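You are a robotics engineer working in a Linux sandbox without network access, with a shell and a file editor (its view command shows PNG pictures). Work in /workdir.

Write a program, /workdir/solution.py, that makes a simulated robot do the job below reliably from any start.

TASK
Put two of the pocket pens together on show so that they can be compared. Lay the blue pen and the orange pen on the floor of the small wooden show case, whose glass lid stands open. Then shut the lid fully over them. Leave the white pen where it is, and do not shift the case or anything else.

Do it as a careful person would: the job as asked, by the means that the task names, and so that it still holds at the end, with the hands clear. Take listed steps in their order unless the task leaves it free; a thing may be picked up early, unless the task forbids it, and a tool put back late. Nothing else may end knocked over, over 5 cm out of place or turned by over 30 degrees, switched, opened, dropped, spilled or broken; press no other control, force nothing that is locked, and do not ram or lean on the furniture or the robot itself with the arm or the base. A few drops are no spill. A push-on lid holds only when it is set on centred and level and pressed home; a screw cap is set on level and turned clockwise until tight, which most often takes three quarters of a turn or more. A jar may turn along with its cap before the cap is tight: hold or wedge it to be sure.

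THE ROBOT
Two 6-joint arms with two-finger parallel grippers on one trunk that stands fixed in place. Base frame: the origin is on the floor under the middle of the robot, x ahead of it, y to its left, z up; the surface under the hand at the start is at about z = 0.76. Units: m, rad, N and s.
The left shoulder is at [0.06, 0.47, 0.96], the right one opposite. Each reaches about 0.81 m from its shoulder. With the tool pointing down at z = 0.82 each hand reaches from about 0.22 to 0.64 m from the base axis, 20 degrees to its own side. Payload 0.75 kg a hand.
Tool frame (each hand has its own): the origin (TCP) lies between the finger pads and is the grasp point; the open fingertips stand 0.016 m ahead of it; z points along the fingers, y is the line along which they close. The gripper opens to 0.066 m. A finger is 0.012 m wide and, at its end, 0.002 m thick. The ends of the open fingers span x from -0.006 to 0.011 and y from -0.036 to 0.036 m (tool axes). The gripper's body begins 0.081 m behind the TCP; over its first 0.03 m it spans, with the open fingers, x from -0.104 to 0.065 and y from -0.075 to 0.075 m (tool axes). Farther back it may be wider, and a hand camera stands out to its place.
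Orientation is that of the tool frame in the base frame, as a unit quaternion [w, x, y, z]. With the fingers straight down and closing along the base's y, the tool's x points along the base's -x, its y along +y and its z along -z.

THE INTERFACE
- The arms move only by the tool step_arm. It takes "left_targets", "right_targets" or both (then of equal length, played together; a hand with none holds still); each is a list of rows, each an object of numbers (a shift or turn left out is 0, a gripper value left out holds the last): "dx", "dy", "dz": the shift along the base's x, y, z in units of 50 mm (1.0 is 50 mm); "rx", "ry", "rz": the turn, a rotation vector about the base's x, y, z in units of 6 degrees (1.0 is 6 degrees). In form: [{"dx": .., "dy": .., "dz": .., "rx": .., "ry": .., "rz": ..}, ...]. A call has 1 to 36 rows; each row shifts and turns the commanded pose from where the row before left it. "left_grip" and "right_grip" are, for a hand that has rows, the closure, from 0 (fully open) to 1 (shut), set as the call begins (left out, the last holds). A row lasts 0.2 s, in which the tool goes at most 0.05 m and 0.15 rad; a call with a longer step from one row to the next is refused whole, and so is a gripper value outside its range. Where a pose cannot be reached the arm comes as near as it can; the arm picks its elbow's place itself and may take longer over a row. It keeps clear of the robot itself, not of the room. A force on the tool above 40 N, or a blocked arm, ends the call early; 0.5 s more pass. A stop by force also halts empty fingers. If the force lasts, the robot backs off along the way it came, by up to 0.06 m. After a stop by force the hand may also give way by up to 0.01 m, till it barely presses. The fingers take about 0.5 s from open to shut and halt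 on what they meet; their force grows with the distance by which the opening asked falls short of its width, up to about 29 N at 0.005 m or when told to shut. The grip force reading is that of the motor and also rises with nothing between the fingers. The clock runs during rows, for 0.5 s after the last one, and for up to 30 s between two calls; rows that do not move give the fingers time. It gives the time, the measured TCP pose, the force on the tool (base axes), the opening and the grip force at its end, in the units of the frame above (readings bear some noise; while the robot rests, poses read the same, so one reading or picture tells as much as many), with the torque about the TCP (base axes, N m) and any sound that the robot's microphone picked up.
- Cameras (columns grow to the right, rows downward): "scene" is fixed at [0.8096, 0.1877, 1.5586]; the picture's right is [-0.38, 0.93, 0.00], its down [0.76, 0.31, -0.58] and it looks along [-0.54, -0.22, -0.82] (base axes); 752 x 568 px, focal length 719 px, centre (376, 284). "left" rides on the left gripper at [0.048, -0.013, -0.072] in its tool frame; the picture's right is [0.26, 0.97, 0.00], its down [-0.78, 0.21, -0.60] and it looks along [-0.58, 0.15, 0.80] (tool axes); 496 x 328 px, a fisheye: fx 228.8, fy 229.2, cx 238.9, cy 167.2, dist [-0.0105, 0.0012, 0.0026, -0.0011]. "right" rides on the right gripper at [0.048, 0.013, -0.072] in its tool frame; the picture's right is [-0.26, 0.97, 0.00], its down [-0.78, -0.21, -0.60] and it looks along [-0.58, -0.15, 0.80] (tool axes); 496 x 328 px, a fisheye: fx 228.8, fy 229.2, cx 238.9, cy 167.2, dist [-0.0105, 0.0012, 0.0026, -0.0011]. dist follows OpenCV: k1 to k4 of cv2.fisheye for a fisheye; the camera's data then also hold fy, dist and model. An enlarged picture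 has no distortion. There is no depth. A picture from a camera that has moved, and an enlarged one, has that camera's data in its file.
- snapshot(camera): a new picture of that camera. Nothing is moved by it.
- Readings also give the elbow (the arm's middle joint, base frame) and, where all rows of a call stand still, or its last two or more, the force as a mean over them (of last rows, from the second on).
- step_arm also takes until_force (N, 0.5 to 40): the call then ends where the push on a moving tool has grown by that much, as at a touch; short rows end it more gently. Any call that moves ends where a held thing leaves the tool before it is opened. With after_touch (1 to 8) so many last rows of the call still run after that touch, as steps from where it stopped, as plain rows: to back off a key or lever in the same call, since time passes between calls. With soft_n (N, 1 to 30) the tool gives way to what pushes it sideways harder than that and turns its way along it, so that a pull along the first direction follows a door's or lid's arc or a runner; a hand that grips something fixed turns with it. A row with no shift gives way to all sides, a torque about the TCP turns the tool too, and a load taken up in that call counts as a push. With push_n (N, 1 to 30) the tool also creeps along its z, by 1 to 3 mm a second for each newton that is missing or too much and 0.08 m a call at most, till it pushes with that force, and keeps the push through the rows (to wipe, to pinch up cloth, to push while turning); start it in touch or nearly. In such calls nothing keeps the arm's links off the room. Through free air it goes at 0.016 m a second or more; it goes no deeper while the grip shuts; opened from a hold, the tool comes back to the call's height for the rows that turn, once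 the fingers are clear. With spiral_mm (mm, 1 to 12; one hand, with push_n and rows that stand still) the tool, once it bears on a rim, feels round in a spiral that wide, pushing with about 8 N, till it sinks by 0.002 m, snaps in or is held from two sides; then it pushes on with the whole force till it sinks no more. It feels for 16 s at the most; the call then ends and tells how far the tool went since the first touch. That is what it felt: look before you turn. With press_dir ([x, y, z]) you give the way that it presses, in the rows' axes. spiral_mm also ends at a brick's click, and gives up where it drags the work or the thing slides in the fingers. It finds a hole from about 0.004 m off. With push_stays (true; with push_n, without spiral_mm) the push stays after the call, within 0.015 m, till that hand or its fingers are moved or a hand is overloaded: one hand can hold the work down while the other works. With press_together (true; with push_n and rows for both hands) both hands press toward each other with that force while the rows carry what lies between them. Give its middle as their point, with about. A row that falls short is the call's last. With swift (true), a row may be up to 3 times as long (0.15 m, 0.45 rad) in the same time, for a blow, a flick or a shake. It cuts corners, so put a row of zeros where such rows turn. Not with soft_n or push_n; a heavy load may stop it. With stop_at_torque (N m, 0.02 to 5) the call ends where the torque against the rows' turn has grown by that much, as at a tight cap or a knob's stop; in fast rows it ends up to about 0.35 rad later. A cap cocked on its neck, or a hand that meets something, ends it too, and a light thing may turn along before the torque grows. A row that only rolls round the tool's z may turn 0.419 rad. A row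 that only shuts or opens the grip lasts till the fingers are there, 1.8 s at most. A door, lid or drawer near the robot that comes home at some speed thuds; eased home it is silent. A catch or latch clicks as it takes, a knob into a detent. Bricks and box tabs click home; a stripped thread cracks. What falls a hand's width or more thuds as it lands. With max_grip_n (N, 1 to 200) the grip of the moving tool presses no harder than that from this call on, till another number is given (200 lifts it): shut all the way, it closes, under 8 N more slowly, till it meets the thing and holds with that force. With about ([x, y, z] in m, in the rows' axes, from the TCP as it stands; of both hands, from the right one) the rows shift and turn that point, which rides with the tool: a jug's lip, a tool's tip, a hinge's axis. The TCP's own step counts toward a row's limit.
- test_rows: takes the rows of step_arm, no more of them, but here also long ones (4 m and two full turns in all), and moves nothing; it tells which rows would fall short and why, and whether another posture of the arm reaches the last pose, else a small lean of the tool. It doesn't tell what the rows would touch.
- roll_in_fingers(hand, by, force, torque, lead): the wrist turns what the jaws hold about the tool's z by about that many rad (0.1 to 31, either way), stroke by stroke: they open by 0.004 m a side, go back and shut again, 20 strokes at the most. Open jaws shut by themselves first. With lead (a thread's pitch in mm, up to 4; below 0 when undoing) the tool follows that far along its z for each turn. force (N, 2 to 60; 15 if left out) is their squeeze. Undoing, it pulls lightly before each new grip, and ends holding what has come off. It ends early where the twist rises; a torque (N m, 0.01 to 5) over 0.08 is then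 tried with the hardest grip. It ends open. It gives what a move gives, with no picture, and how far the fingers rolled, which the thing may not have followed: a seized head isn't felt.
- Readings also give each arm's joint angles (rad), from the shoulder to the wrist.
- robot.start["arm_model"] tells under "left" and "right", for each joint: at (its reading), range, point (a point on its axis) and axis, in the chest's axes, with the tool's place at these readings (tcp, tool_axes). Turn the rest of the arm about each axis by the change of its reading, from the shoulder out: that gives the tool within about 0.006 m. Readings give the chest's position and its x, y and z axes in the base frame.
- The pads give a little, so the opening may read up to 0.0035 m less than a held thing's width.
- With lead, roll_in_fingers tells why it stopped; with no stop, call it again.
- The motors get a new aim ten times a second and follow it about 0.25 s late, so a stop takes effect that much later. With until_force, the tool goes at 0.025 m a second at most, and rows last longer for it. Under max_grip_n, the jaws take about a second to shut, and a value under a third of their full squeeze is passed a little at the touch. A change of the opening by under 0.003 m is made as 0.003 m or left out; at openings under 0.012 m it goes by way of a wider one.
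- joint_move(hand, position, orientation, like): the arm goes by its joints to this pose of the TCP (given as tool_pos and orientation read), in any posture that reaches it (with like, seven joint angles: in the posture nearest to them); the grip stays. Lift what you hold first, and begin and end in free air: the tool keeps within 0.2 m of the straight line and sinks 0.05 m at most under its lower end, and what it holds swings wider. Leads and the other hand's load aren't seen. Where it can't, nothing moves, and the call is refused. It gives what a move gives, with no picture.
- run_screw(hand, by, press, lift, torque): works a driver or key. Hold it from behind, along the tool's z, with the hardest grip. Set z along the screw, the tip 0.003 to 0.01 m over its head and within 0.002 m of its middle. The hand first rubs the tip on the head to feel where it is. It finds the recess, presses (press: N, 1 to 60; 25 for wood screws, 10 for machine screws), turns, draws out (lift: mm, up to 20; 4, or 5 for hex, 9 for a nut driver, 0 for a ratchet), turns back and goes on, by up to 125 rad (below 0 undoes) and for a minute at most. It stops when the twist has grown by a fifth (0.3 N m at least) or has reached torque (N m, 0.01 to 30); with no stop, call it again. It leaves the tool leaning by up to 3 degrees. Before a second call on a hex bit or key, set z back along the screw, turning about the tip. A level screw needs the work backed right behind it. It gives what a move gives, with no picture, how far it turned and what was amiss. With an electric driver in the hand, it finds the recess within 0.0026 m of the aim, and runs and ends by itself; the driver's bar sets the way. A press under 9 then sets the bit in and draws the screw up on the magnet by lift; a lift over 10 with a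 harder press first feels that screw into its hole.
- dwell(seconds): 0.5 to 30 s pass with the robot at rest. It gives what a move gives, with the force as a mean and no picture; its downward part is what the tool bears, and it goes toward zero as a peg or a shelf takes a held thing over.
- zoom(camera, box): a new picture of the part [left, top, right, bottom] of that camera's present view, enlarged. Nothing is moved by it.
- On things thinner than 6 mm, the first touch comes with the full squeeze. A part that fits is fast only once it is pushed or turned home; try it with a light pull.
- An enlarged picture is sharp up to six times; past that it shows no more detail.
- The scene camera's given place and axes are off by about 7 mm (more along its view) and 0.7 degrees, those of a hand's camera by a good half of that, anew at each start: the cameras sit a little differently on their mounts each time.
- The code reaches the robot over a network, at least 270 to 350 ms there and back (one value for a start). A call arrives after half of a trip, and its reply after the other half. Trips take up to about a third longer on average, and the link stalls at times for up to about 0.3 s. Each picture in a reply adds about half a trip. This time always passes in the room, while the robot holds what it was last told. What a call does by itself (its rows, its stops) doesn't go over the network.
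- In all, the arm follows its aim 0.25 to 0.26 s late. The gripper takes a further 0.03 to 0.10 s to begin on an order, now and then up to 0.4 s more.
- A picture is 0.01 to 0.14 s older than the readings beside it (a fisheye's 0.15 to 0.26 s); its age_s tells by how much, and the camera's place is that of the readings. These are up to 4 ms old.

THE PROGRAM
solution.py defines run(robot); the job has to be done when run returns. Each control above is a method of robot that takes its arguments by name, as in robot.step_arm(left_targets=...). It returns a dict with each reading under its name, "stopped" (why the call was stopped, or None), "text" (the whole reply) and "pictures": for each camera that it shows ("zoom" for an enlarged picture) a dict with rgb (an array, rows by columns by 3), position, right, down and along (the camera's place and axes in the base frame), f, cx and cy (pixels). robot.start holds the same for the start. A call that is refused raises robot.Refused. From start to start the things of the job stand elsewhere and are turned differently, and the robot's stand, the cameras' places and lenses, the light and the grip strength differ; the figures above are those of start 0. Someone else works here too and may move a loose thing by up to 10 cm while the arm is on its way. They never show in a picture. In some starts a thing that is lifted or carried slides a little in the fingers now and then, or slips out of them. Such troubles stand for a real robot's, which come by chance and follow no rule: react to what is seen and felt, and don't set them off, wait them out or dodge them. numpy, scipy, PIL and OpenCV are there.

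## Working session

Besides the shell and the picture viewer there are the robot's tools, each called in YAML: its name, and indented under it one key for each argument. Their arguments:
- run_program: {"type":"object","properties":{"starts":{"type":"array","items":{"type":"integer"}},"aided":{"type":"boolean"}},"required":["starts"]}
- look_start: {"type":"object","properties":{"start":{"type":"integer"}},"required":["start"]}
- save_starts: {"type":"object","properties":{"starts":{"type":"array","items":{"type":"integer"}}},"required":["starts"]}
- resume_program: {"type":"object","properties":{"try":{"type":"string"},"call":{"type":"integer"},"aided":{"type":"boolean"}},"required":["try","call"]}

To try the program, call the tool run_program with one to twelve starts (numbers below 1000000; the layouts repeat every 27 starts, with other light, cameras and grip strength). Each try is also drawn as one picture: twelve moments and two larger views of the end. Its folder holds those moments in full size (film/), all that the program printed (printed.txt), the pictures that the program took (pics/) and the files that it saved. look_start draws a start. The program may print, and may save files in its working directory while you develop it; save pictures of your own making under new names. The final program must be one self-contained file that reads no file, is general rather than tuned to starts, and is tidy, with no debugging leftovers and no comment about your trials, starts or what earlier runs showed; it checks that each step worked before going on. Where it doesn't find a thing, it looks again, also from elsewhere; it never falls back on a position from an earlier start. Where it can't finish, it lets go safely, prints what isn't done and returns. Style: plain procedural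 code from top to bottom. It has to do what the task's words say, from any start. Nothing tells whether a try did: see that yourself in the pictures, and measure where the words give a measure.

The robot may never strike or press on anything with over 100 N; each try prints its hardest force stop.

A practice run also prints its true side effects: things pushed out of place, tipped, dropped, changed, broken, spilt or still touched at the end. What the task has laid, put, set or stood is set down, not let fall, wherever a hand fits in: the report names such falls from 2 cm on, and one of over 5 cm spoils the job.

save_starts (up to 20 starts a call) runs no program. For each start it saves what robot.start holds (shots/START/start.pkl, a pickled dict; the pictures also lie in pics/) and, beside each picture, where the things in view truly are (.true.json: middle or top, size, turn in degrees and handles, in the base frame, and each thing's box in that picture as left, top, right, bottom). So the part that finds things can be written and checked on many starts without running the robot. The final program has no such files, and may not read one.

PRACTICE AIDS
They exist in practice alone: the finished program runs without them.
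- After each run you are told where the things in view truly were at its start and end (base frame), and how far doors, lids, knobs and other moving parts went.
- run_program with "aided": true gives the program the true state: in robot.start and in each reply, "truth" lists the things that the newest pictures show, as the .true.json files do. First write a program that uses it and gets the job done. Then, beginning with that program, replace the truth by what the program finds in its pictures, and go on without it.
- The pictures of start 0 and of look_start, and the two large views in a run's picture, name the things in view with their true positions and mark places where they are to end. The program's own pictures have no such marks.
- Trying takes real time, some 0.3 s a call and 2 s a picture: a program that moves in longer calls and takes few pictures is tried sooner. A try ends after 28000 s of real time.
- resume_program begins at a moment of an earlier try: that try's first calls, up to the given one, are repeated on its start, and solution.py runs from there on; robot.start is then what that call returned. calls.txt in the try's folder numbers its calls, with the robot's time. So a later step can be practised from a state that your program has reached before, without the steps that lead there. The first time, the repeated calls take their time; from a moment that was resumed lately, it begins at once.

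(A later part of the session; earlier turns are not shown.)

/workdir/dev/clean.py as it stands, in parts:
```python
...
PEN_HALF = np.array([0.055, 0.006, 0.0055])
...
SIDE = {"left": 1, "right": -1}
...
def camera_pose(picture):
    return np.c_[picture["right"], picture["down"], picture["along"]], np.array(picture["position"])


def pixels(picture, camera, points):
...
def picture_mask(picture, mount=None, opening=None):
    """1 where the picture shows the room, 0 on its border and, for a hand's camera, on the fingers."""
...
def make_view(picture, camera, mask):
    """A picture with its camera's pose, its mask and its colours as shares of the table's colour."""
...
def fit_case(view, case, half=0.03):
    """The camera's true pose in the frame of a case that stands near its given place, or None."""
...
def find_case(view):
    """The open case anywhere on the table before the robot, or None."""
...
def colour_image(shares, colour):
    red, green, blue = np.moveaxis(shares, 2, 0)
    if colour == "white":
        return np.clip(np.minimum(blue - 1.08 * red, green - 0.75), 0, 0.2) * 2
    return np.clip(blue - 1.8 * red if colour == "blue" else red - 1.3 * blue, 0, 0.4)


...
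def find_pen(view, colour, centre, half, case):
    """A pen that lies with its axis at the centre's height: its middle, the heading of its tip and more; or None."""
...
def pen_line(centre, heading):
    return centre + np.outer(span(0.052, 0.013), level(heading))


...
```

View /tmp/v155.png

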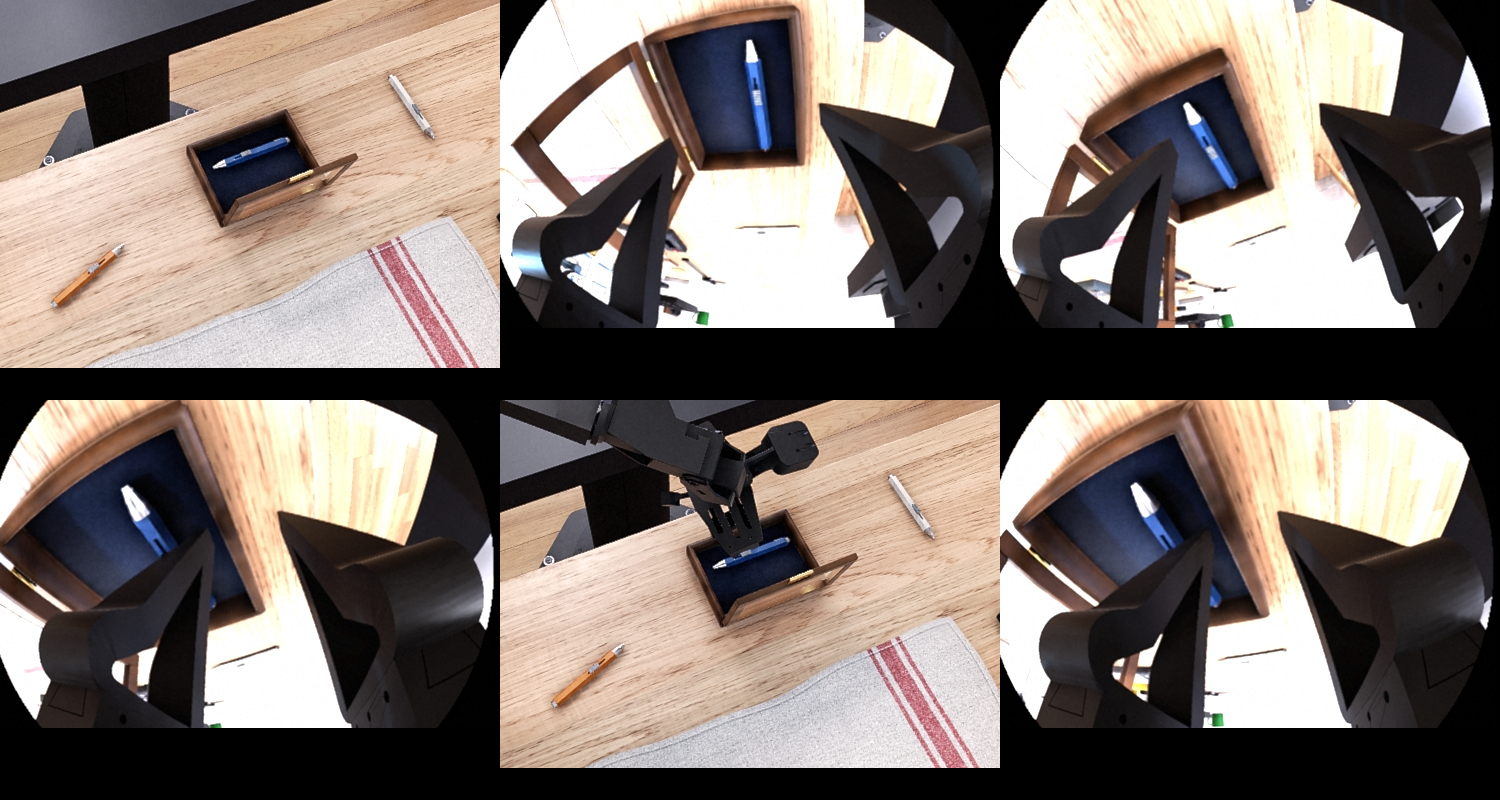

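```bash
cd /workdir && cat src/a_geometry.py; cat src/c_arms.py
```

```text
"""Lay the blue and the orange pen in the show case, then ease its lid shut.

A pose is [x, y, z, heading, lean, roll]: the tool points down with its camera looking along the
heading, leans back from the heading by lean, and is tipped to the side by roll.
The case's frame has its origin on the table under the case's middle and x toward the hinge.
A box is (centre, axes, half sizes).
"""
import cv2
import numpy as np
from scipy.ndimage import map_coordinates, median_filter
from scipy.spatial.transform import Rotation

DEG = np.pi / 180
UP = np.array([0.0, 0.0, 1.0])
TABLE = 0.76
MOST_STEPS = 16

CASE_HALF = np.array([0.056, 0.0732])
FLOOR_HALF = np.array([0.0477, 0.065])
FLOOR_Z, RIM_Z = 0.0056, 0.0235
HINGE = np.array([0.057, 0.0, 0.026])
LID_OPEN, LID_LENGTH, LID_BAR, TAB_END = 100 * DEG, 0.1135, 0.011, 0.128
LID_ANGLES = np.array([0, 6, 12, 25, 50, 75, 85, 100]) * DEG

COLOURS = ("blue", "orange")
PEN_HALF = np.array([0.055, 0.006, 0.0055])
PEN_TOP = np.array([0.0, 0.0, 0.0085])
BARREL, PLAIN_PART, SLIDER, WHOLE_PEN = (-0.052, 0.040), (-0.038, -0.010), (-0.002, 0.026), (-0.054, 0.052)
PLAUSIBLE, SURE = -0.1, 0.14

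SIDE = {"left": 1, "right": -1}
JOINTS = [0, 1, 3, 4, 5, 6]
JOINT_PLAY = np.array([0.0025, 0.0215, 0.005, 0.001, 0.002, 0.001])
REACH, WRIST, SAG = 0.58, 0.2, 0.055
WIDE, PICK_OPENING, RELEASE_OPENING = 0.066, 0.030, 0.021
GRIP_OFFSET, HOVER_HEIGHT, CARRY_HEIGHT = 0.010, 0.026, 0.046
PAD_X, TIP_Z = 0.0028, 0.0165
# A finger's cross-sections: the distance from its tip, its limits in x, and its inner and outer face.
FINGER = [(0, -0.0046, 0.0046, 0, 0.004), (0.01, -0.0085, 0.007, 0.001, 0.008), (0.02, -0.0123, 0.009, 0.0023, 0.012),
          (0.04, -0.02, 0.0131, 0.0046, 0.02), (0.055, -0.027, 0.02, 0.006, 0.03), (0.07, -0.03, 0.022, 0.007, 0.04),
          (0.09, -0.03, 0.022, 0.007, 0.04)]


# ---------------------------------------------------------------- geometry

def rotation(vector):
    return cv2.Rodrigues(np.array(vector, float))[0]


def rotation_vector(matrix):
    return Rotation.from_matrix(matrix).as_rotvec()


def about_z(angle):
    return rotation([0, 0, angle])


def level(heading):
    return np.array([np.cos(heading), np.sin(heading), 0.0])


def unit(v):
    return v / np.linalg.norm(v, axis=-1, keepdims=True)


def wrap(angle, period=2 * np.pi):
    return (angle + period / 2) % period - period / 2


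def grid(*axes):
    return np.stack(np.meshgrid(*axes, indexing="ij"), -1).reshape(-1, len(axes))


def span(half, step):
    return np.linspace(-half, half, 2 * int(round(half / step)) + 1)


def tool_axes(pose):
    return about_z(pose[3]) @ rotation([pose[5], 0, 0]) @ rotation([0, -pose[4], 0]) * [-1, 1, -1]


def raised(pose, height):
    return pose + [0, 0, height, 0, 0, 0]


def box(low, high, origin=np.zeros(3), axes=np.eye(3)):
    low, high = np.array(low), np.array(high)
    return origin + axes @ (low + high) / 2, axes, (high - low) / 2


def box_distance(points, centre, axes, half):
    beyond = np.abs((points - centre) @ axes) - half
    return np.linalg.norm(np.maximum(beyond, 0), axis=-1) + np.minimum(beyond.max(-1), 0)


def lid_axes(angle):
    """Along the lid from its hinge, along the hinge, and out of the lid's top."""
    c, s = np.cos(angle), np.sin(angle)
    return np.array([[-c, 0, s], [0, -1, 0], [s, 0, c]]).T


def lid_bars(angle):
    a, b, y, w = 0.0018, LID_LENGTH, CASE_HALF[1], LID_BAR
    bars = [(a, a + w, -y, y), (b - w, b, -y, y), (a, b, -y, w - y), (a, b, y - w, y)]
    return [box([a0, y0, 0.0014], [a1, y1, 0.008], HINGE, lid_axes(angle)) for a0, a1, y0, y1 in bars]


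def case_walls():
    (x, y), (X, Y) = FLOOR_HALF, CASE_HALF
    walls = [(-X, -x, -Y, Y), (x, X, -Y, Y), (-X, X, -Y, -y), (-X, X, y, Y)]
    return [box([x0, y0, FLOOR_Z], [x1, y1, RIM_Z]) for x0, x1, y0, y1 in walls]


def in_base_frame(case, boxes):
    return [(case["origin"] + case["axes"] @ centre, case["axes"] @ axes, half) for centre, axes, half in boxes]


def finger_sections(opening, side):
    """Points on cross-sections of one finger, from its tip back, in the tool frame."""
    return np.array([grid(PAD_X + np.linspace(x0, x1, 5), side * (opening / 2 + np.linspace(y0, y1, 3)), [TIP_Z - back])
                     for back, x0, x1, y0, y1 in FINGER])


def hand_points(opening):
    """Points on the fingers, their rail, both camera housings and the wrist, in the tool frame."""
    parts = [finger_sections(opening, side).reshape(-1, 3) for side in (-1, 1)]
    parts.append(grid(span(0.027, 0.018), span(0.075, 0.015), [-0.077, -0.106]))
    parts.append(grid(np.linspace(-0.104, -0.04, 5), span(0.022, 0.015), [-0.088, -0.115, -0.14]))
    parts.append(grid([0.04, 0.064], span(0.025, 0.015), [-0.072, -0.1]))
    parts.append(grid(span(0.035, 0.035), span(0.035, 0.035), [-0.13, -0.16, -0.19, -0.22]))
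    return np.vstack(parts)


# ---------------------------------------------------------------- moving an arm

def forward(model, joints):
    """The tool's place and axes, and the arm's Jacobian, at these joint angles."""
    axes, origin, hinges, pivots = np.eye(3), model["chest"], [], []
    for j, angle in zip(JOINTS, joints):
        hinge, pivot = unit(np.array(model["axis"][j])), np.array(model["point"][j])
        hinges.append(axes @ hinge)
        pivots.append(axes @ pivot + origin)
        axes = axes @ rotation(hinge * (angle - model["at"][j]))
        origin = pivots[-1] - axes @ pivot
    place = axes @ model["tcp"] + origin
    return place, axes @ np.transpose(model["tool_axes"]), np.c_[np.cross(hinges, place - pivots), hinges].T


def inverse(model, place, axes, joints):
    for _ in range(20):
        now_place, now_axes, jacobian = forward(model, joints)
        error = np.r_[place - now_place, rotation_vector(axes @ now_axes.T)]
        if np.abs(error).max() < 1e-5:
            return joints
        joints = joints + np.clip(np.linalg.solve(jacobian.T @ jacobian + 1e-6 * np.eye(6), jacobian.T @ error), -0.2, 0.2)
    raise RuntimeError("a pose is out of reach")


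def aim_for(model, joints):
    """The place and axes to command for these joint angles; the farther out the arm is, the more it sags."""
    place, axes, jacobian = forward(model, joints)
    return place - SAG * jacobian[2, 1] * UP, axes


def read_tool(job, hand):
    w, x, y, z = job["reply"][hand + "_orientation"]
    return np.array(job["reply"][hand + "_tool_pos"]), Rotation.from_quat([x, y, z, w]).as_matrix()


def read_joints(job, hand):
    return np.array(job["reply"][hand + "_joint angles"])[JOINTS]


def true_tool(job, hand):
    """The tool's place and axes: its reading with the error that the camera has measured taken out."""
    place, axes = read_tool(job, hand)
    return place + job[hand]["shift"], job[hand]["turn"] @ axes


def usable_heading(hand, heading):
    """The heading as an angle round the middle of the wrist's range."""
    middle = -SIDE[hand] * 40 * DEG
    return middle + wrap(heading - middle)


def present_pose(job, hand):
    place, axes = true_tool(job, hand)
    heading, roll, pitch = Rotation.from_matrix(axes * [-1, 1, -1]).as_euler("ZXY")
    return np.r_[place, usable_heading(hand, heading), -pitch, roll]


def distance(a, b):
    """How far two poses are apart, a turn counted as the way that a point 0.2 m out goes."""
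    return max(np.linalg.norm((b - a)[:3]), 0.2 * np.linalg.norm((b - a)[3:]))


def between(poses, step):
    return [pose for a, b in zip(poses, poses[1:]) for pose in np.linspace(a, b, int(distance(a, b) / step) + 2)[1:]]


def send(job, hand, rows, opening=None):
    for first in range(0, len(rows), 36):
        options = {hand + "_targets": [dict(zip(("dx", "dy", "dz", "rx", "ry", "rz"), map(float, row)))
                                       for row in rows[first:first + 36]]}
        if opening is not None:
            options[hand + "_grip"] = 1 - opening / WIDE
        job["reply"] = job["robot"].step_arm(**options)
        if job["reply"]["stopped"]:
            raise RuntimeError(f"the {hand} arm was stopped: {job['reply']['stopped']}")


def set_opening(job, hand, opening):
    if abs(job["reply"][hand + "_opening"] - opening) > 0.002:
        send(job, hand, np.zeros((2, 6)), opening)


def rows_between(a, b):
    row = np.r_[(b[0] - a[0]) / 0.05, rotation_vector(b[1] @ a[1].T) / (6 * DEG)]
    parts = int(max(np.linalg.norm(row[:3]) / 0.95, np.linalg.norm(row[3:]) / 1.4)) + 1
    return [row / parts] * parts


def move(job, hand, poses, speed=0.12, pressing=False):
    """Go through the poses. Friction holds each joint back, so its aim leads by its play, the way it turns."""
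    arm, (place, axes) = job[hand], read_tool(job, hand)
    joints, lead, run, rows = read_joints(job, hand), arm["lead"], np.zeros(6), []
    model_place, model_axes, _ = forward(arm["model"], joints)
    aim = aim_for(arm["model"], joints + lead)
    for pose in between([present_pose(job, hand), *poses], 0.2 * speed):
        goal = inverse(arm["model"], pose[:3] - arm["shift"] - place + model_place,
                       arm["turn"].T @ tool_axes(pose) @ axes.T @ model_axes, joints)
        step, joints = goal - joints, goal
        run = np.where(step * run < 0, step, run + step)
        limit = np.maximum(JOINT_PLAY, lead * np.sign(step))
        lead = np.clip(lead + 8 * step, -limit, limit)
        last, aim = aim, aim_for(arm["model"], joints + lead)
        rows += rows_between(last, aim)
    arm["lead"] = np.zeros(6)
    send(job, hand, rows + [np.zeros(6)])
    over = read_joints(job, hand) - joints
    turning = np.where(np.abs(run + over) > 0.003, np.sign(run + over), np.clip((lead - over) / JOINT_PLAY, -1, 1))
    arm["lead"] = lead - over if pressing else turning * JOINT_PLAY


def settle(job, hand, poses, speed=0.12, tolerance=0.002):
    """Go through the poses and correct the last one by the readings."""
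    move(job, hand, poses, speed)
    for _ in range(3):
        if np.linalg.norm((present_pose(job, hand) - poses[-1])[:3]) <= tolerance:
            break
        move(job, hand, poses[-1:], speed)


def touch_down(job, hand, pose, deepest=0.012):
    """Sink in short steps till the fingertips rest, then stop pressing; gives how far above the pose that is.

    A touch shows as a push beyond the friction of free sinking. One that comes early has to show twice.
    """
    arm, here, friction, touches = job[hand], present_pose(job, hand), 10, 0
    for _ in range(14):
        height = here[2] - pose[2]
        step = np.clip(0.45 * height, 0.003, 0.003 if touches else 0.012)
        aim = raised(pose, height - step) if height > 0.008 else raised(here, -step)
        move(job, hand, [aim], 0.03, pressing=True)
        here, push = present_pose(job, hand), job["reply"][hand + "_contact_force"][2]
        if here[2] - aim[2] < 0.0012 and push < friction + 4:
            friction, touches = max(push, 3.5), 0
        elif push > friction + 2.5:
            touches += 1
        if touches > (here[2] > pose[2] + 0.007) or here[2] < pose[2] - deepest:
            break
    joints, lead, arm["lead"] = read_joints(job, hand), arm["lead"], np.zeros(6)
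    send(job, hand, rows_between(forward(arm["model"], joints + lead), forward(arm["model"], joints)))
    return here[2] - pose[2]


# ---------------------------------------------------------------- keeping clear of things

def pen_box(pen):
    return pen["centre"], about_z(pen["heading"]), PEN_HALF


def pen_line(centre, heading):
    return centre + np.outer(span(0.052, 0.013), level(heading))


def support(job, place):
    """The height of what lies under a place: the case's floor or the table."""
    spot = (place - job["case"]["origin"]) @ job["case"]["axes"]
    return TABLE + FLOOR_Z * (np.abs(spot[:2]) < CASE_HALF).all()


def obstacles(job, hand, without=()):
    """The case, its lid, the pens and the beam that the arms stand on."""
    case = job["case"]
    lid = box([0, -CASE_HALF[1], 0], [TAB_END, CASE_HALF[1], 0.008], HINGE, lid_axes(case["lid"]))
    pens = [pen_box(pen) for colour, pen in job["pens"].items() if colour not in without]
    return in_base_frame(case, [lid, *case_walls()]) + pens + [beam(job, hand)]


def beam(job, hand):
    return box([-0.2, -0.7, 0.805], [0.172, 0.7, 0.87], job[hand]["shift"])


def clearance(poses, points, boxes):
    """The least gap between tool points and boxes over the poses, less a margin that grows away from the tips."""
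    margin = 0.002 + 0.06 * np.linalg.norm(points - TIP_Z * UP, axis=1)
    moved = np.array([pose[:3] + points @ tool_axes(pose).T for pose in poses])
    return min((box_distance(moved, *each) - margin).min() for each in boxes)


def spare_reach(job, hand, poses):
    """How much farther the arm could stretch at the farthest pose; below 0 also past the wrist's range."""
    model, spare = job[hand]["model"], []
    for pose in poses:
        arm = pose[:3] - job[hand]["shift"] - WRIST * tool_axes(pose)[:, 2] - model["chest"] - model["point"][1]
        twist = abs(pose[3] - np.arctan2(arm[1], arm[0]))
        spare.append(min(REACH - np.linalg.norm(arm), 0.2 * (155 * DEG - twist)))
    return min(spare)


def over_the_top(here, goal, height):
    return [raised(pose, max(0, TABLE + height - pose[2])) for pose in (here, goal)] + [goal]


def travel(job, hand, goal, load=None, speed=0.12, tolerance=0.003):
    """Go to the goal by the shortest way that is clear: straight, round the lid, or over it."""
    here, case, boxes = present_pose(job, hand), job["case"], obstacles(job, hand)
    points = hand_points(job["reply"][hand + "_opening"])
    points = points if load is None else np.r_[points, load]
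    ways = [[goal]]
    for x, y, share in grid([-0.04, 0, 0.06, 0.12, 0.18], span(0.2, 0.04), [0, 0.5, 1]):
        place = case["origin"] + case["axes"] @ [x, y, 0]
        ways.append([np.r_[place[:2], max(here[2], goal[2]), (here + share * (goal - here))[3:]], goal])
    if load is None:
        ways += [over_the_top(here, goal, height) for height in (0.05, 0.1, 0.15, 0.2)]
    else:
        ways += [[here - np.r_[0.05 * level(here[3]), 0, 0, 0], *way] for way in ways]
    ways.sort(key=lambda way: sum(map(distance, [here, *way], way)))
    ways.append(over_the_top(here, goal, 0.21))
    at_ends = [clearance([here, goal], points, [each]) for each in boxes]
    for way in ways:
        poses = between([here, *way], 0.012)
        if spare_reach(job, hand, poses) > -0.012 and all(clearance(poses, points, [each]) > min(0.012, gap - 0.002)
                                                          for each, gap in zip(boxes, at_ends)):
            return settle(job, hand, way, speed, tolerance)
    raise RuntimeError(f"there is no clear way for the {hand} hand")


def park(job, hand):
    """Go up and out to the arm's own side, with the fingers open."""
    here, rest = present_pose(job, hand), np.array([0.32, SIDE[hand] * 0.37, TABLE + 0.26, 0, 0, 0])
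    if distance(here, rest) > 0.05:
        above = raised(here, max(0, TABLE + 0.21 - here[2]))
        above[:2] += 0.03 * unit(rest[:2] - here[:2])
        move(job, hand, [above, rest], 0.15)
    set_opening(job, hand, WIDE)
```

```bash
cd /workdir && cat src/z_debug.py; cat dev/build.sh; cat dev/ed.py; cat dev/t61.py; cat dev/lib0.py | head -60; cat runs/030_start155/pics/053_right.json; ls runs/030_start155
```

```text
# ======== DEBUG ========
import pickle as _pk, time as _tm
np.set_printoptions(precision=1, suppress=True, linewidth=220)
_D = dict(views=[], job=None, truth={}, n=0)
def _wrap(name, after):
    f = globals()[name]
    def g(*a, **k):
        if a and isinstance(a[0], dict) and 'robot' in a[0]: _D['job'] = a[0]
        r = f(*a, **k); after(r, *a, **k); return r
    globals()[name] = g
def _p(*a):
    s = ' '.join(map(str, a)); open('dbg.txt', 'a').write(f"{_D['job']['reply']['t']:6.1f} " + s + '\n')
def _pose(p): return f"{p[:3]*1000} {np.round(p[3:]/DEG,1)}"
def _T(n): return _D['truth'].get(n)
def _rel(job, name):
    t, c = _T(name), _T('show case')
    return None if t is None or c is None else np.r_[(np.array(t['centre']) - [*c['centre'][:2], TABLE]) * 1000, t['yaw'], t.get('tilt', 0)]
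def _hv(v, job, hand):
    import inspect
    tag = [f.function for f in inspect.stack()[2:5] if f.function != 'g'][:2]
    _D['views'].append(dict(tag=tag, hand=hand, view={k: x for k, x in v.items() if k not in ('shares',)}, reply={k: x for k, x in job['reply'].items() if k != 'pictures'},
                            arm={k: x for k, x in job[hand].items() if k != 'brightest'}, case=job['case'] and dict(job['case']), pens=dict(job['pens']), truth=dict(_D['truth'])))
    _p('view', len(_D['views']) - 1, hand, tag, 'mount', job[hand]['mount_points'], (job[hand]['mount'][1] - job[hand]['given_mount'][1]) * 1000)
_wrap('hand_view', _hv)
def _mv(r, job, hand, poses, *a, **k):
    R = job['reply']; snd = R.get('sound') or R.get('sounds') or ''
    _p('  move', hand[0], len(poses), _pose(poses[-1]), 'err', _pose(present_pose(job, hand) - poses[-1]), 'F', R[hand + '_contact_force'], 'op', R[hand + '_opening'], snd, '|'.join(l for l in R['text'].split('\n') if 'sound' in l or 'short' in l))
_wrap('move', _mv)
_wrap('touch_down', lambda r, *a: _p('touch', round(r * 1000, 1)))
_wrap('set_opening', lambda r, job, hand, o: None if o else _p('grip', job['reply'][hand + '_opening'], job['reply'][hand + '_grasp_force']))
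_wrap('calibrate', lambda r, job, hand, v, half: _p('calibrate', r, job[hand]['shift'] * 1000, rotation_vector(job[hand]['turn']) / DEG))
def _fp(p, view, colour, *a):
    job = _D['job']
    if p is None or not job['case']: return _p('find', colour, p and 'ok')
    _p('find', colour, (p['centre'] - job['case']['origin']) * 1000, round(p['heading'] / DEG), {k: round(float(x), 2) for k, x in p.items() if k not in ('centre', 'heading')}, 'true', _rel(job, colour + ' slider pen'))
_wrap('find_pen', _fp)
_wrap('plan_grip', lambda r, job, hand, colour: _p('plan', hand, colour, round(r[0] * 1000, 1), np.array(r[1][:3]) / DEG, round(r[1][3], 3)))
def _ch(r, job, hand, colour):
    place, axes = true_tool(job, hand); hold = job[hand]['hold']
    _p('hold', round(hold['offset'] * 1000, 1), 'slide', r and round(r * 1000), hold['tip'], 'est', (place + axes @ load_points(hold)[7] - job['case']['origin']) * 1000, 'true', _rel(job, colour + ' slider pen'), 'pitch', _pitch(colour), 'op', job['reply'][hand + '_opening'])
_wrap('measure_hold', _ch)
def _pitch(colour):
    t = _T(colour + ' slider pen')
    return t and round(float(np.degrees(np.arcsin(np.clip((t['foot_top_z'][1] - t['foot_top_z'][0] - 0.012) / 0.108, 0, 1)))))
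_wrap('check_hold', _ch)
_wrap('lid_stages', lambda r, job, hand, tilts: _D.setdefault('tilts', {}).update({id(r): (tilts / DEG, r)}))
_wrap('plan_lid', lambda r, job, hand: _p('lidplan', hand, round(r[0] * 1000, 1), _D.pop('tilts')[id(r[1])][0]))
_wrap('note_perch', lambda r, case, eye, pen: _p('perch', (pen['perch'] - case['origin']) * 1000 if 'perch' in pen else None, (pen['centre'] - case['origin']) * 1000))
_wrap('take_hold', lambda r, job, *a: _p('picked', _pose(job[a[0]]['hold']['pose'])))
_wrap('shut_lid', lambda r, job, hand: _p('lid', job['case']['lid'] / DEG, (_T('show case lid') or {}).get('now')))
def _fc(c, view):
    job = _D['job']; b = job.get('case')
    _p('case', c and (c['origin'] * 1000).round(1), c and b and ((c['origin'] - b['origin']) * 1000, round(rotation_vector(c['axes'] @ b['axes'].T)[2] / DEG, 1)))
_wrap('find_case', _fc)
_wrap('scene_view', lambda *a: None)
_run = run
def run(robot):
    import traceback, builtins
    class R:
        Refused = robot.Refused
        start = robot.start
        def __getattr__(self, n):
            def f(**k):
                r = getattr(robot, n)(**k)
                for t in r.get('truth') or []: _D['truth'][t['name']] = t
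                _D.setdefault('calls', []).append((n, k, {a: b for a, b in r.items() if a not in ('pictures', 'text')}))
                if r.get('stopped'): _p('STOPPED', r['stopped'])
                return r
            return f
    for t in robot.start.get('truth') or []: _D['truth'][t['name']] = t
    _D['job'] = dict(reply=robot.start)
    globals()['print'] = lambda *a: (_p('PRINT', *a), builtins.print(*a))
    try: _run(R())
    except Exception: builtins.print(traceback.format_exc()[-900:])
    _pk.dump(({a: b for a, b in robot.start.items() if a != 'pictures'}, _D['calls']), open('calls.pkl', 'wb'))
    _pk.dump(_D['views'], open('views.pkl', 'wb'))
#!/bin/bash
cd /workdir; cat src/a_geometry.py src/b_vision.py src/c_arms.py src/d_task.py > dev/clean.py
if [ "$1" = clean ]; then cp dev/clean.py solution.py; else cat dev/clean.py src/z_debug.py > solution.py; fi
python3 -c "import ast;ast.parse(open('solution.py').read())"; wc -l solution.py
def sub(f,a,b):
    f='/workdir/src/'+{'g':'a_geometry','v':'b_vision','c':'c_arms','d':'d_task','z':'z_debug'}[f]+'.py'
    s=open(f).read(); assert s.count(a)==1,(f,a,s.count(a)); open(f,'w').write(s.replace(a,b))
def rep(f,a,b,new):
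    f='/workdir/src/'+{'g':'a_geometry','v':'b_vision','c':'c_arms','d':'d_task','z':'z_debug'}[f]+'.py'
    s=open(f).read(); i=s.index(a); j=s.index(b,i+1) if b else len(s); open(f,'w').write(s[:i]+new+s[j:])
"""new check_hold on the saved holds; find_pen on the scene pictures, old against new"""
import os; os.environ['OMP_NUM_THREADS']=os.environ['OPENBLAS_NUM_THREADS']='1'
import sys,pickle,numpy as np,glob,cv2,json
sys.path.insert(0,'dev'); import clean as S, old3 as O
def mk(v,rgb=None): w=dict(v['view']); w['rgb']=w['rgb'] if rgb is None else rgb; return S.make_view(w,w['camera'],w['mask'])
def pair(ref,v,a=None,b=None):
    hand=ref['hand']; arm=dict(ref['arm'],hold=dict(ref['arm']['hold'])); job={hand:arm,'reply':{hand+'_opening':0.011}}
    view=mk(ref,a); sh,seen=S.pen_strip(S.as_held(arm,view),S.PEN_TOP,0)[2:]
    c=max(S.COLOURS,key=lambda c:(S.colour_image(sh,c)*seen)[30:-30,8:-8].sum())
    S.hand_view=lambda *_:view; S.measure_hold(job,hand,c); S.hand_view=lambda *_:mk(v,b); return round(S.check_hold(job,hand,c)*1000)
n=0
for f in sorted(glob.glob('runs/0*/views.pkl')):
    name=f.split('/')[1]; ref=None
    if name<'013': continue
    for i,v in enumerate(pickle.load(open(f,'rb'))):
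        if v['tag'][0] not in('check_hold','measure_hold') or 'tip' not in v['arm'].get('hold',{}): ref=None; continue
        if ref is None: ref=v; continue
        s=pair(ref,v); n+=1
        if s: print(name,i,s,end='; ')
V=[v for v in pickle.load(open('runs/024_start131/views.pkl','rb')) if v['hand']=='right' and v['tag'][0]=='check_hold']
print('\n',n,'pivot',pair(V[0],V[1],None,cv2.imread('runs/022_start131/pics/096_right.png')[...,::-1].copy()))
R=[]
for s in range(40):
    st=pickle.load(open(f'shots/{s}/start.pkl','rb')); p=st['pictures']['scene']; view=S.make_view(p,S.camera_pose(p),S.picture_mask(p))
    T={t['name']:t for t in json.load(open(f'shots/{s}/pics/000_scene.true.json'))['things']}; case=S.find_case(view)
    for c in S.COLOURS:
        t=T.get(c+' slider pen'); r=[M.find_pen(view,c,np.array([0.42,0,0.7655]),(0.21,0.42),case) for M in(O,S)]
        if t and all(r): R.append([(np.cos(x['heading']-t['yaw']*S.DEG)>0,np.linalg.norm(x['centre']-t['centre'])*1000,x['likeness']) for x in r])
        else: print(s,c,bool(t),[bool(x) for x in r])
R=np.array(R,float); print(len(R),'tip right',R[:,:,0].sum(0),'err',R[:,:,1].mean(0).round(1),R[:,:,1].max(0).round(1),'likeness diff',np.percentile(R[:,1,2]-R[:,0,2],[0,50,100]).round(2))
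import numpy as np, pickle, time
from scipy.spatial.transform import Rotation as Rot
S={}
def pose(h):
    r=S['r']; q=r[h+'_orientation']
    return np.array(r[h+'_tool_pos']), Rot.from_quat([q[1],q[2],q[3],q[0]]).as_matrix()
def rows(dp,rv,n):
    a=np.r_[np.array(dp)/0.05/n, np.degrees(rv)/6/n]
    return [dict(zip(['dx','dy','dz','rx','ry','rz'],map(float,a)))]*n
def ori(psi,al=0,be=0):
    R0=np.diag([-1.,1,-1])
    return Rot.from_euler('z',psi,degrees=True).as_matrix()@Rot.from_euler('x',be,degrees=True).as_matrix()@Rot.from_euler('y',-al,degrees=True).as_matrix()@R0
def go(h,p,R=None,v=0.025,it=1,**kw):
    robot=S['robot']
    for k in range(it):
        p0,R0=pose(h)
        rv=Rot.from_matrix(R@R0.T).as_rotvec() if R is not None else np.zeros(3)
        dp=np.array(p)-p0
        n=int(max(1,np.ceil(np.linalg.norm(dp)/v),np.ceil(np.linalg.norm(rv)/0.12)))
        S['r']=robot.step_arm(**{h+'_targets':rows(dp,rv,min(n,35))+[{'dx':0.}]},**kw)
        if S['r']['stopped']: print('STOP',S['r']['stopped']); break
    return S['r']
def tr(n,r=None):
    for t in (r or S['r']).get('truth',[]):
        if t['name']==n: return t
def show(h,tag=''):
    r=S['r']; print(tag,r['t'],r[h+'_tool_pos'],r[h+'_orientation'],'F',r[h+'_contact_force'],'q',r[h+'_joint angles'],r[h+'_opening'],r[h+'_grasp_force'])
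def proj(c,P):
    d=np.array(P)-c['position']; return np.array([c['cx']+c['f']*(d@c['right'])/(d@c['along']),c['cy']+c['f']*(d@c['down'])/(d@c['along'])])
def zoom_at(P,w):
    c=S['robot'].start['pictures']['scene']; u,v=proj(c,P)
    b=[int(max(0,u-w)),int(max(0,v-w*.75)),int(min(752,u+w)),int(min(568,v+w*.75))]
    return S['robot'].zoom(camera='scene',box=b)
LOG=[]
def snap(h,tag=''):
    z=S['robot'].snapshot(camera=h)
    LOG.append(dict(tag=tag,h=h,pic=z['pictures'][h],r={k:v for k,v in S['r'].items() if k!='pictures'},truth=z.get('truth')))
    pickle.dump(LOG,open('log.pkl','wb'))
    return z
{"position": [0.3372, -0.0375, 0.9349], "right": [-0.9621, 0.2464, -0.1169], "down": [0.089, 0.6889, 0.7194], "along": [0.2578, 0.6817, -0.6848], "f": 228.8, "cx": 238.9, "cy": 167.2, "fy": 229.2, "dist": [-0.0105, 0.0012, 0.0026, -0.0011], "model": "fisheye", "age_s": 0.243}calls.txt
film
film.png
pics
printed.txt
solution.py
```

```bash
cd /workdir && cat > dev/t62.py <<'E'
import os; os.environ['OMP_NUM_THREADS']=os.environ['OPENBLAS_NUM_THREADS']='1'
import sys,pickle,numpy as np,glob,cv2,json
sys.path.insert(0,'dev'); import clean as S
np.set_printoptions(precision=3,suppress=True)
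def load(f):
    p=json.load(open(f[:-4]+'.json')); p['rgb']=cv2.imread(f)[...,::-1].copy(); return p
d='runs/030_start155/pics/'
p=load(d+'050_scene.png'); sv=S.make_view(p,S.camera_pose(p),S.picture_mask(p)); case=S.find_case(sv); print(case)
print(S.find_pen(sv,'orange',np.array([0.42,0,0.7655]),(0.21,0.42),case))
V=pickle.load(open(sorted(glob.glob('runs/02*/views.pkl'))[-1],'rb')); mount=[v for v in V if v['hand']=='right'][0]['arm']['given_mount']
out=[]
for n,op in [('053_right',0.066),('067_right',0.066),('094_right',0.066),('147_right',0.066)]:
    p=load(d+n+'.png'); v=S.make_view(p,S.camera_pose(p),S.picture_mask(p,mount,op)); f=S.fit_case(v,case,0.06)
    v['camera']=case['axes']@f[0],case['origin']+case['axes']@f[1]
    im=p['rgb'].copy()
    for c in S.COLOURS:
        pen=S.find_pen(v,c,case['origin']+(S.FLOOR_Z+S.PEN_HALF[2])*S.UP,(0.1,0.11),case)
        if pen:
            print(n,c,(pen['centre']-case['origin'])*1000,{k:round(float(x),2) for k,x in pen.items() if k!='centre'})
            for u in S.pixels(v,v['camera'],S.pen_line(pen['centre'],pen['heading'])): cv2.circle(im,tuple(map(int,u)),2,(0,255,0),-1)
    t=(S.colour_image(v['shares'],'orange')*v['mask']/0.4*255).astype(np.uint8)
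    out.append(np.vstack([im,np.dstack([t]*3)]))
cv2.imwrite('/tmp/o.png',np.hstack(out)[...,::-1])
E
python3 dev/t62.py
```

```text
{'origin': array([0.372, 0.059, 0.76 ]), 'axes': array([[ 1.   , -0.001,  0.   ],
       [ 0.001,  1.   ,  0.   ],
       [ 0.   ,  0.   ,  1.   ]]), 'lid': 1.7453292519943295}
{'centre': array([ 0.427, -0.185,  0.765]), 'heading': np.float64(1.8907313201894846), 'scale': np.float64(0.9600000000000002), 'seen': np.float64(1.0), 'misfit': np.float64(0.030889210319246466), 'contrast': np.float32(0.21324402), 'likeness': np.float64(0.3755988315585002)}
053_right blue [-18.343   5.     11.1  ] {'heading': 4.7, 'scale': 1.0, 'seen': 1.0, 'misfit': 0.04, 'contrast': 0.2, 'likeness': 0.36}
053_right orange [-60.855 -13.     11.1  ] {'heading': 4.71, 'scale': 1.34, 'seen': 1.0, 'misfit': 0.01, 'contrast': 0.09, 'likeness': 0.01}
067_right blue [-18.311   5.002  11.1  ] {'heading': 4.7, 'scale': 0.98, 'seen': 1.0, 'misfit': 0.04, 'contrast': 0.19, 'likeness': 0.32}
067_right orange [-59.861  -0.512  11.1  ] {'heading': 1.56, 'scale': 1.3, 'seen': 0.82, 'misfit': 0.04, 'contrast': 0.09, 'likeness': -0.01}
094_right blue [-17.018   5.001  11.1  ] {'heading': 4.72, 'scale': 1.0, 'seen': 1.0, 'misfit': 0.04, 'contrast': 0.2, 'likeness': 0.36}
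094_right orange [-23.  -80.   11.1] {'heading': 0.0, 'scale': 0.98, 'seen': 0.46, 'misfit': 0.07, 'contrast': 0.09, 'likeness': 0.1}
147_right blue [-17.402   5.499  11.1  ] {'heading': 4.72, 'scale': 1.0, 'seen': 1.0, 'misfit': 0.03, 'contrast': 0.2, 'likeness': 0.37}
147_right orange [28.642 12.5   11.1  ] {'heading': 1.57, 'scale': 1.02, 'seen': 1.0, 'misfit': 0.03, 'contrast': 0.3, 'likeness': 0.56}
```

View /tmp/o.png

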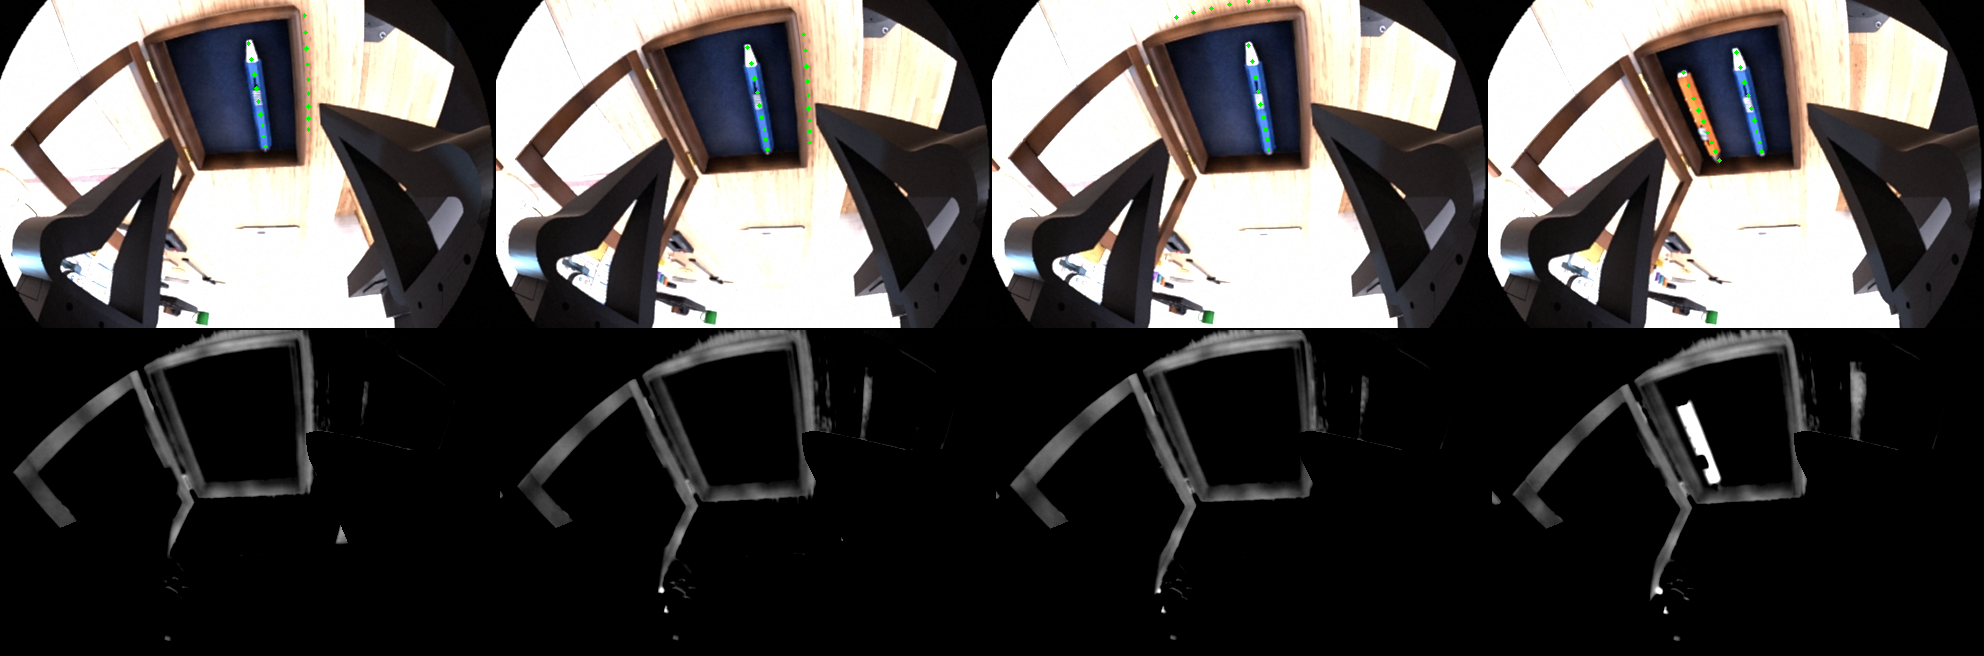

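```bash
cd /workdir && nproc && ls runs | wc -l && cat > dev/t63.py <<'E'
import os; os.environ['OMP_NUM_THREADS']=os.environ['OPENBLAS_NUM_THREADS']='1'
import sys,pickle,numpy as np,glob,cv2,json
cv2.setNumThreads(1)
sys.path.insert(0,'dev'); import clean as S
from multiprocessing import Pool
def load(f):
    p=json.load(open(f[:-4]+'.json')); p['rgb']=cv2.imread(f)[...,::-1].copy(); return p
V=pickle.load(open(sorted(glob.glob('runs/02*/views.pkl'))[-1],'rb')); M={h:[v for v in V if v['hand']==h][0]['arm']['given_mount'] for h in S.SIDE}
def one(d):
    out=[]; case=None
    for f in sorted(glob.glob(d+'/pics/*_scene.png'))[:3]:
        p=load(f); case=S.find_case(S.make_view(p,S.camera_pose(p),S.picture_mask(p)))
        if case: break
    if not case: return out
    for f in sorted(glob.glob(d+'/pics/*.png')):
        h=f[:-4].split('_')[-1]
        if h not in S.SIDE: continue
        p=load(f); rel=np.array(p['position'])-case['origin']
        if not(0.14<rel[2]<0.23 and abs(rel[0]+0.035)<0.06 and 0.05<rel[1]*S.SIDE[h]<0.18 and p['along'][1]*S.SIDE[h]<-0.5): continue
        v=S.make_view(p,S.camera_pose(p),S.picture_mask(p,M[h],0.066)); fit=S.fit_case(v,case,0.06)
        if fit is None: continue
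        out.append(dict(file=f,hand=h,case=case,camera=(case['axes']@fit[0],case['origin']+case['axes']@fit[1]),mask=v['mask'].astype(bool)))
    return out
if __name__=='__main__':
    D=[d for d in sorted(glob.glob('runs/0*')) if d.split('/')[1]>='010']
    R=sum(Pool(os.cpu_count()).map(one,D,1),[]); pickle.dump(R,open('dev/insp.pkl','wb')); print(len(D),len(R))
E
time timeout 560 python3 dev/t63.py
```

```text
2
137
120 636
real	2m29.716s
user	4m34.379s
sys	0m17.376s
```

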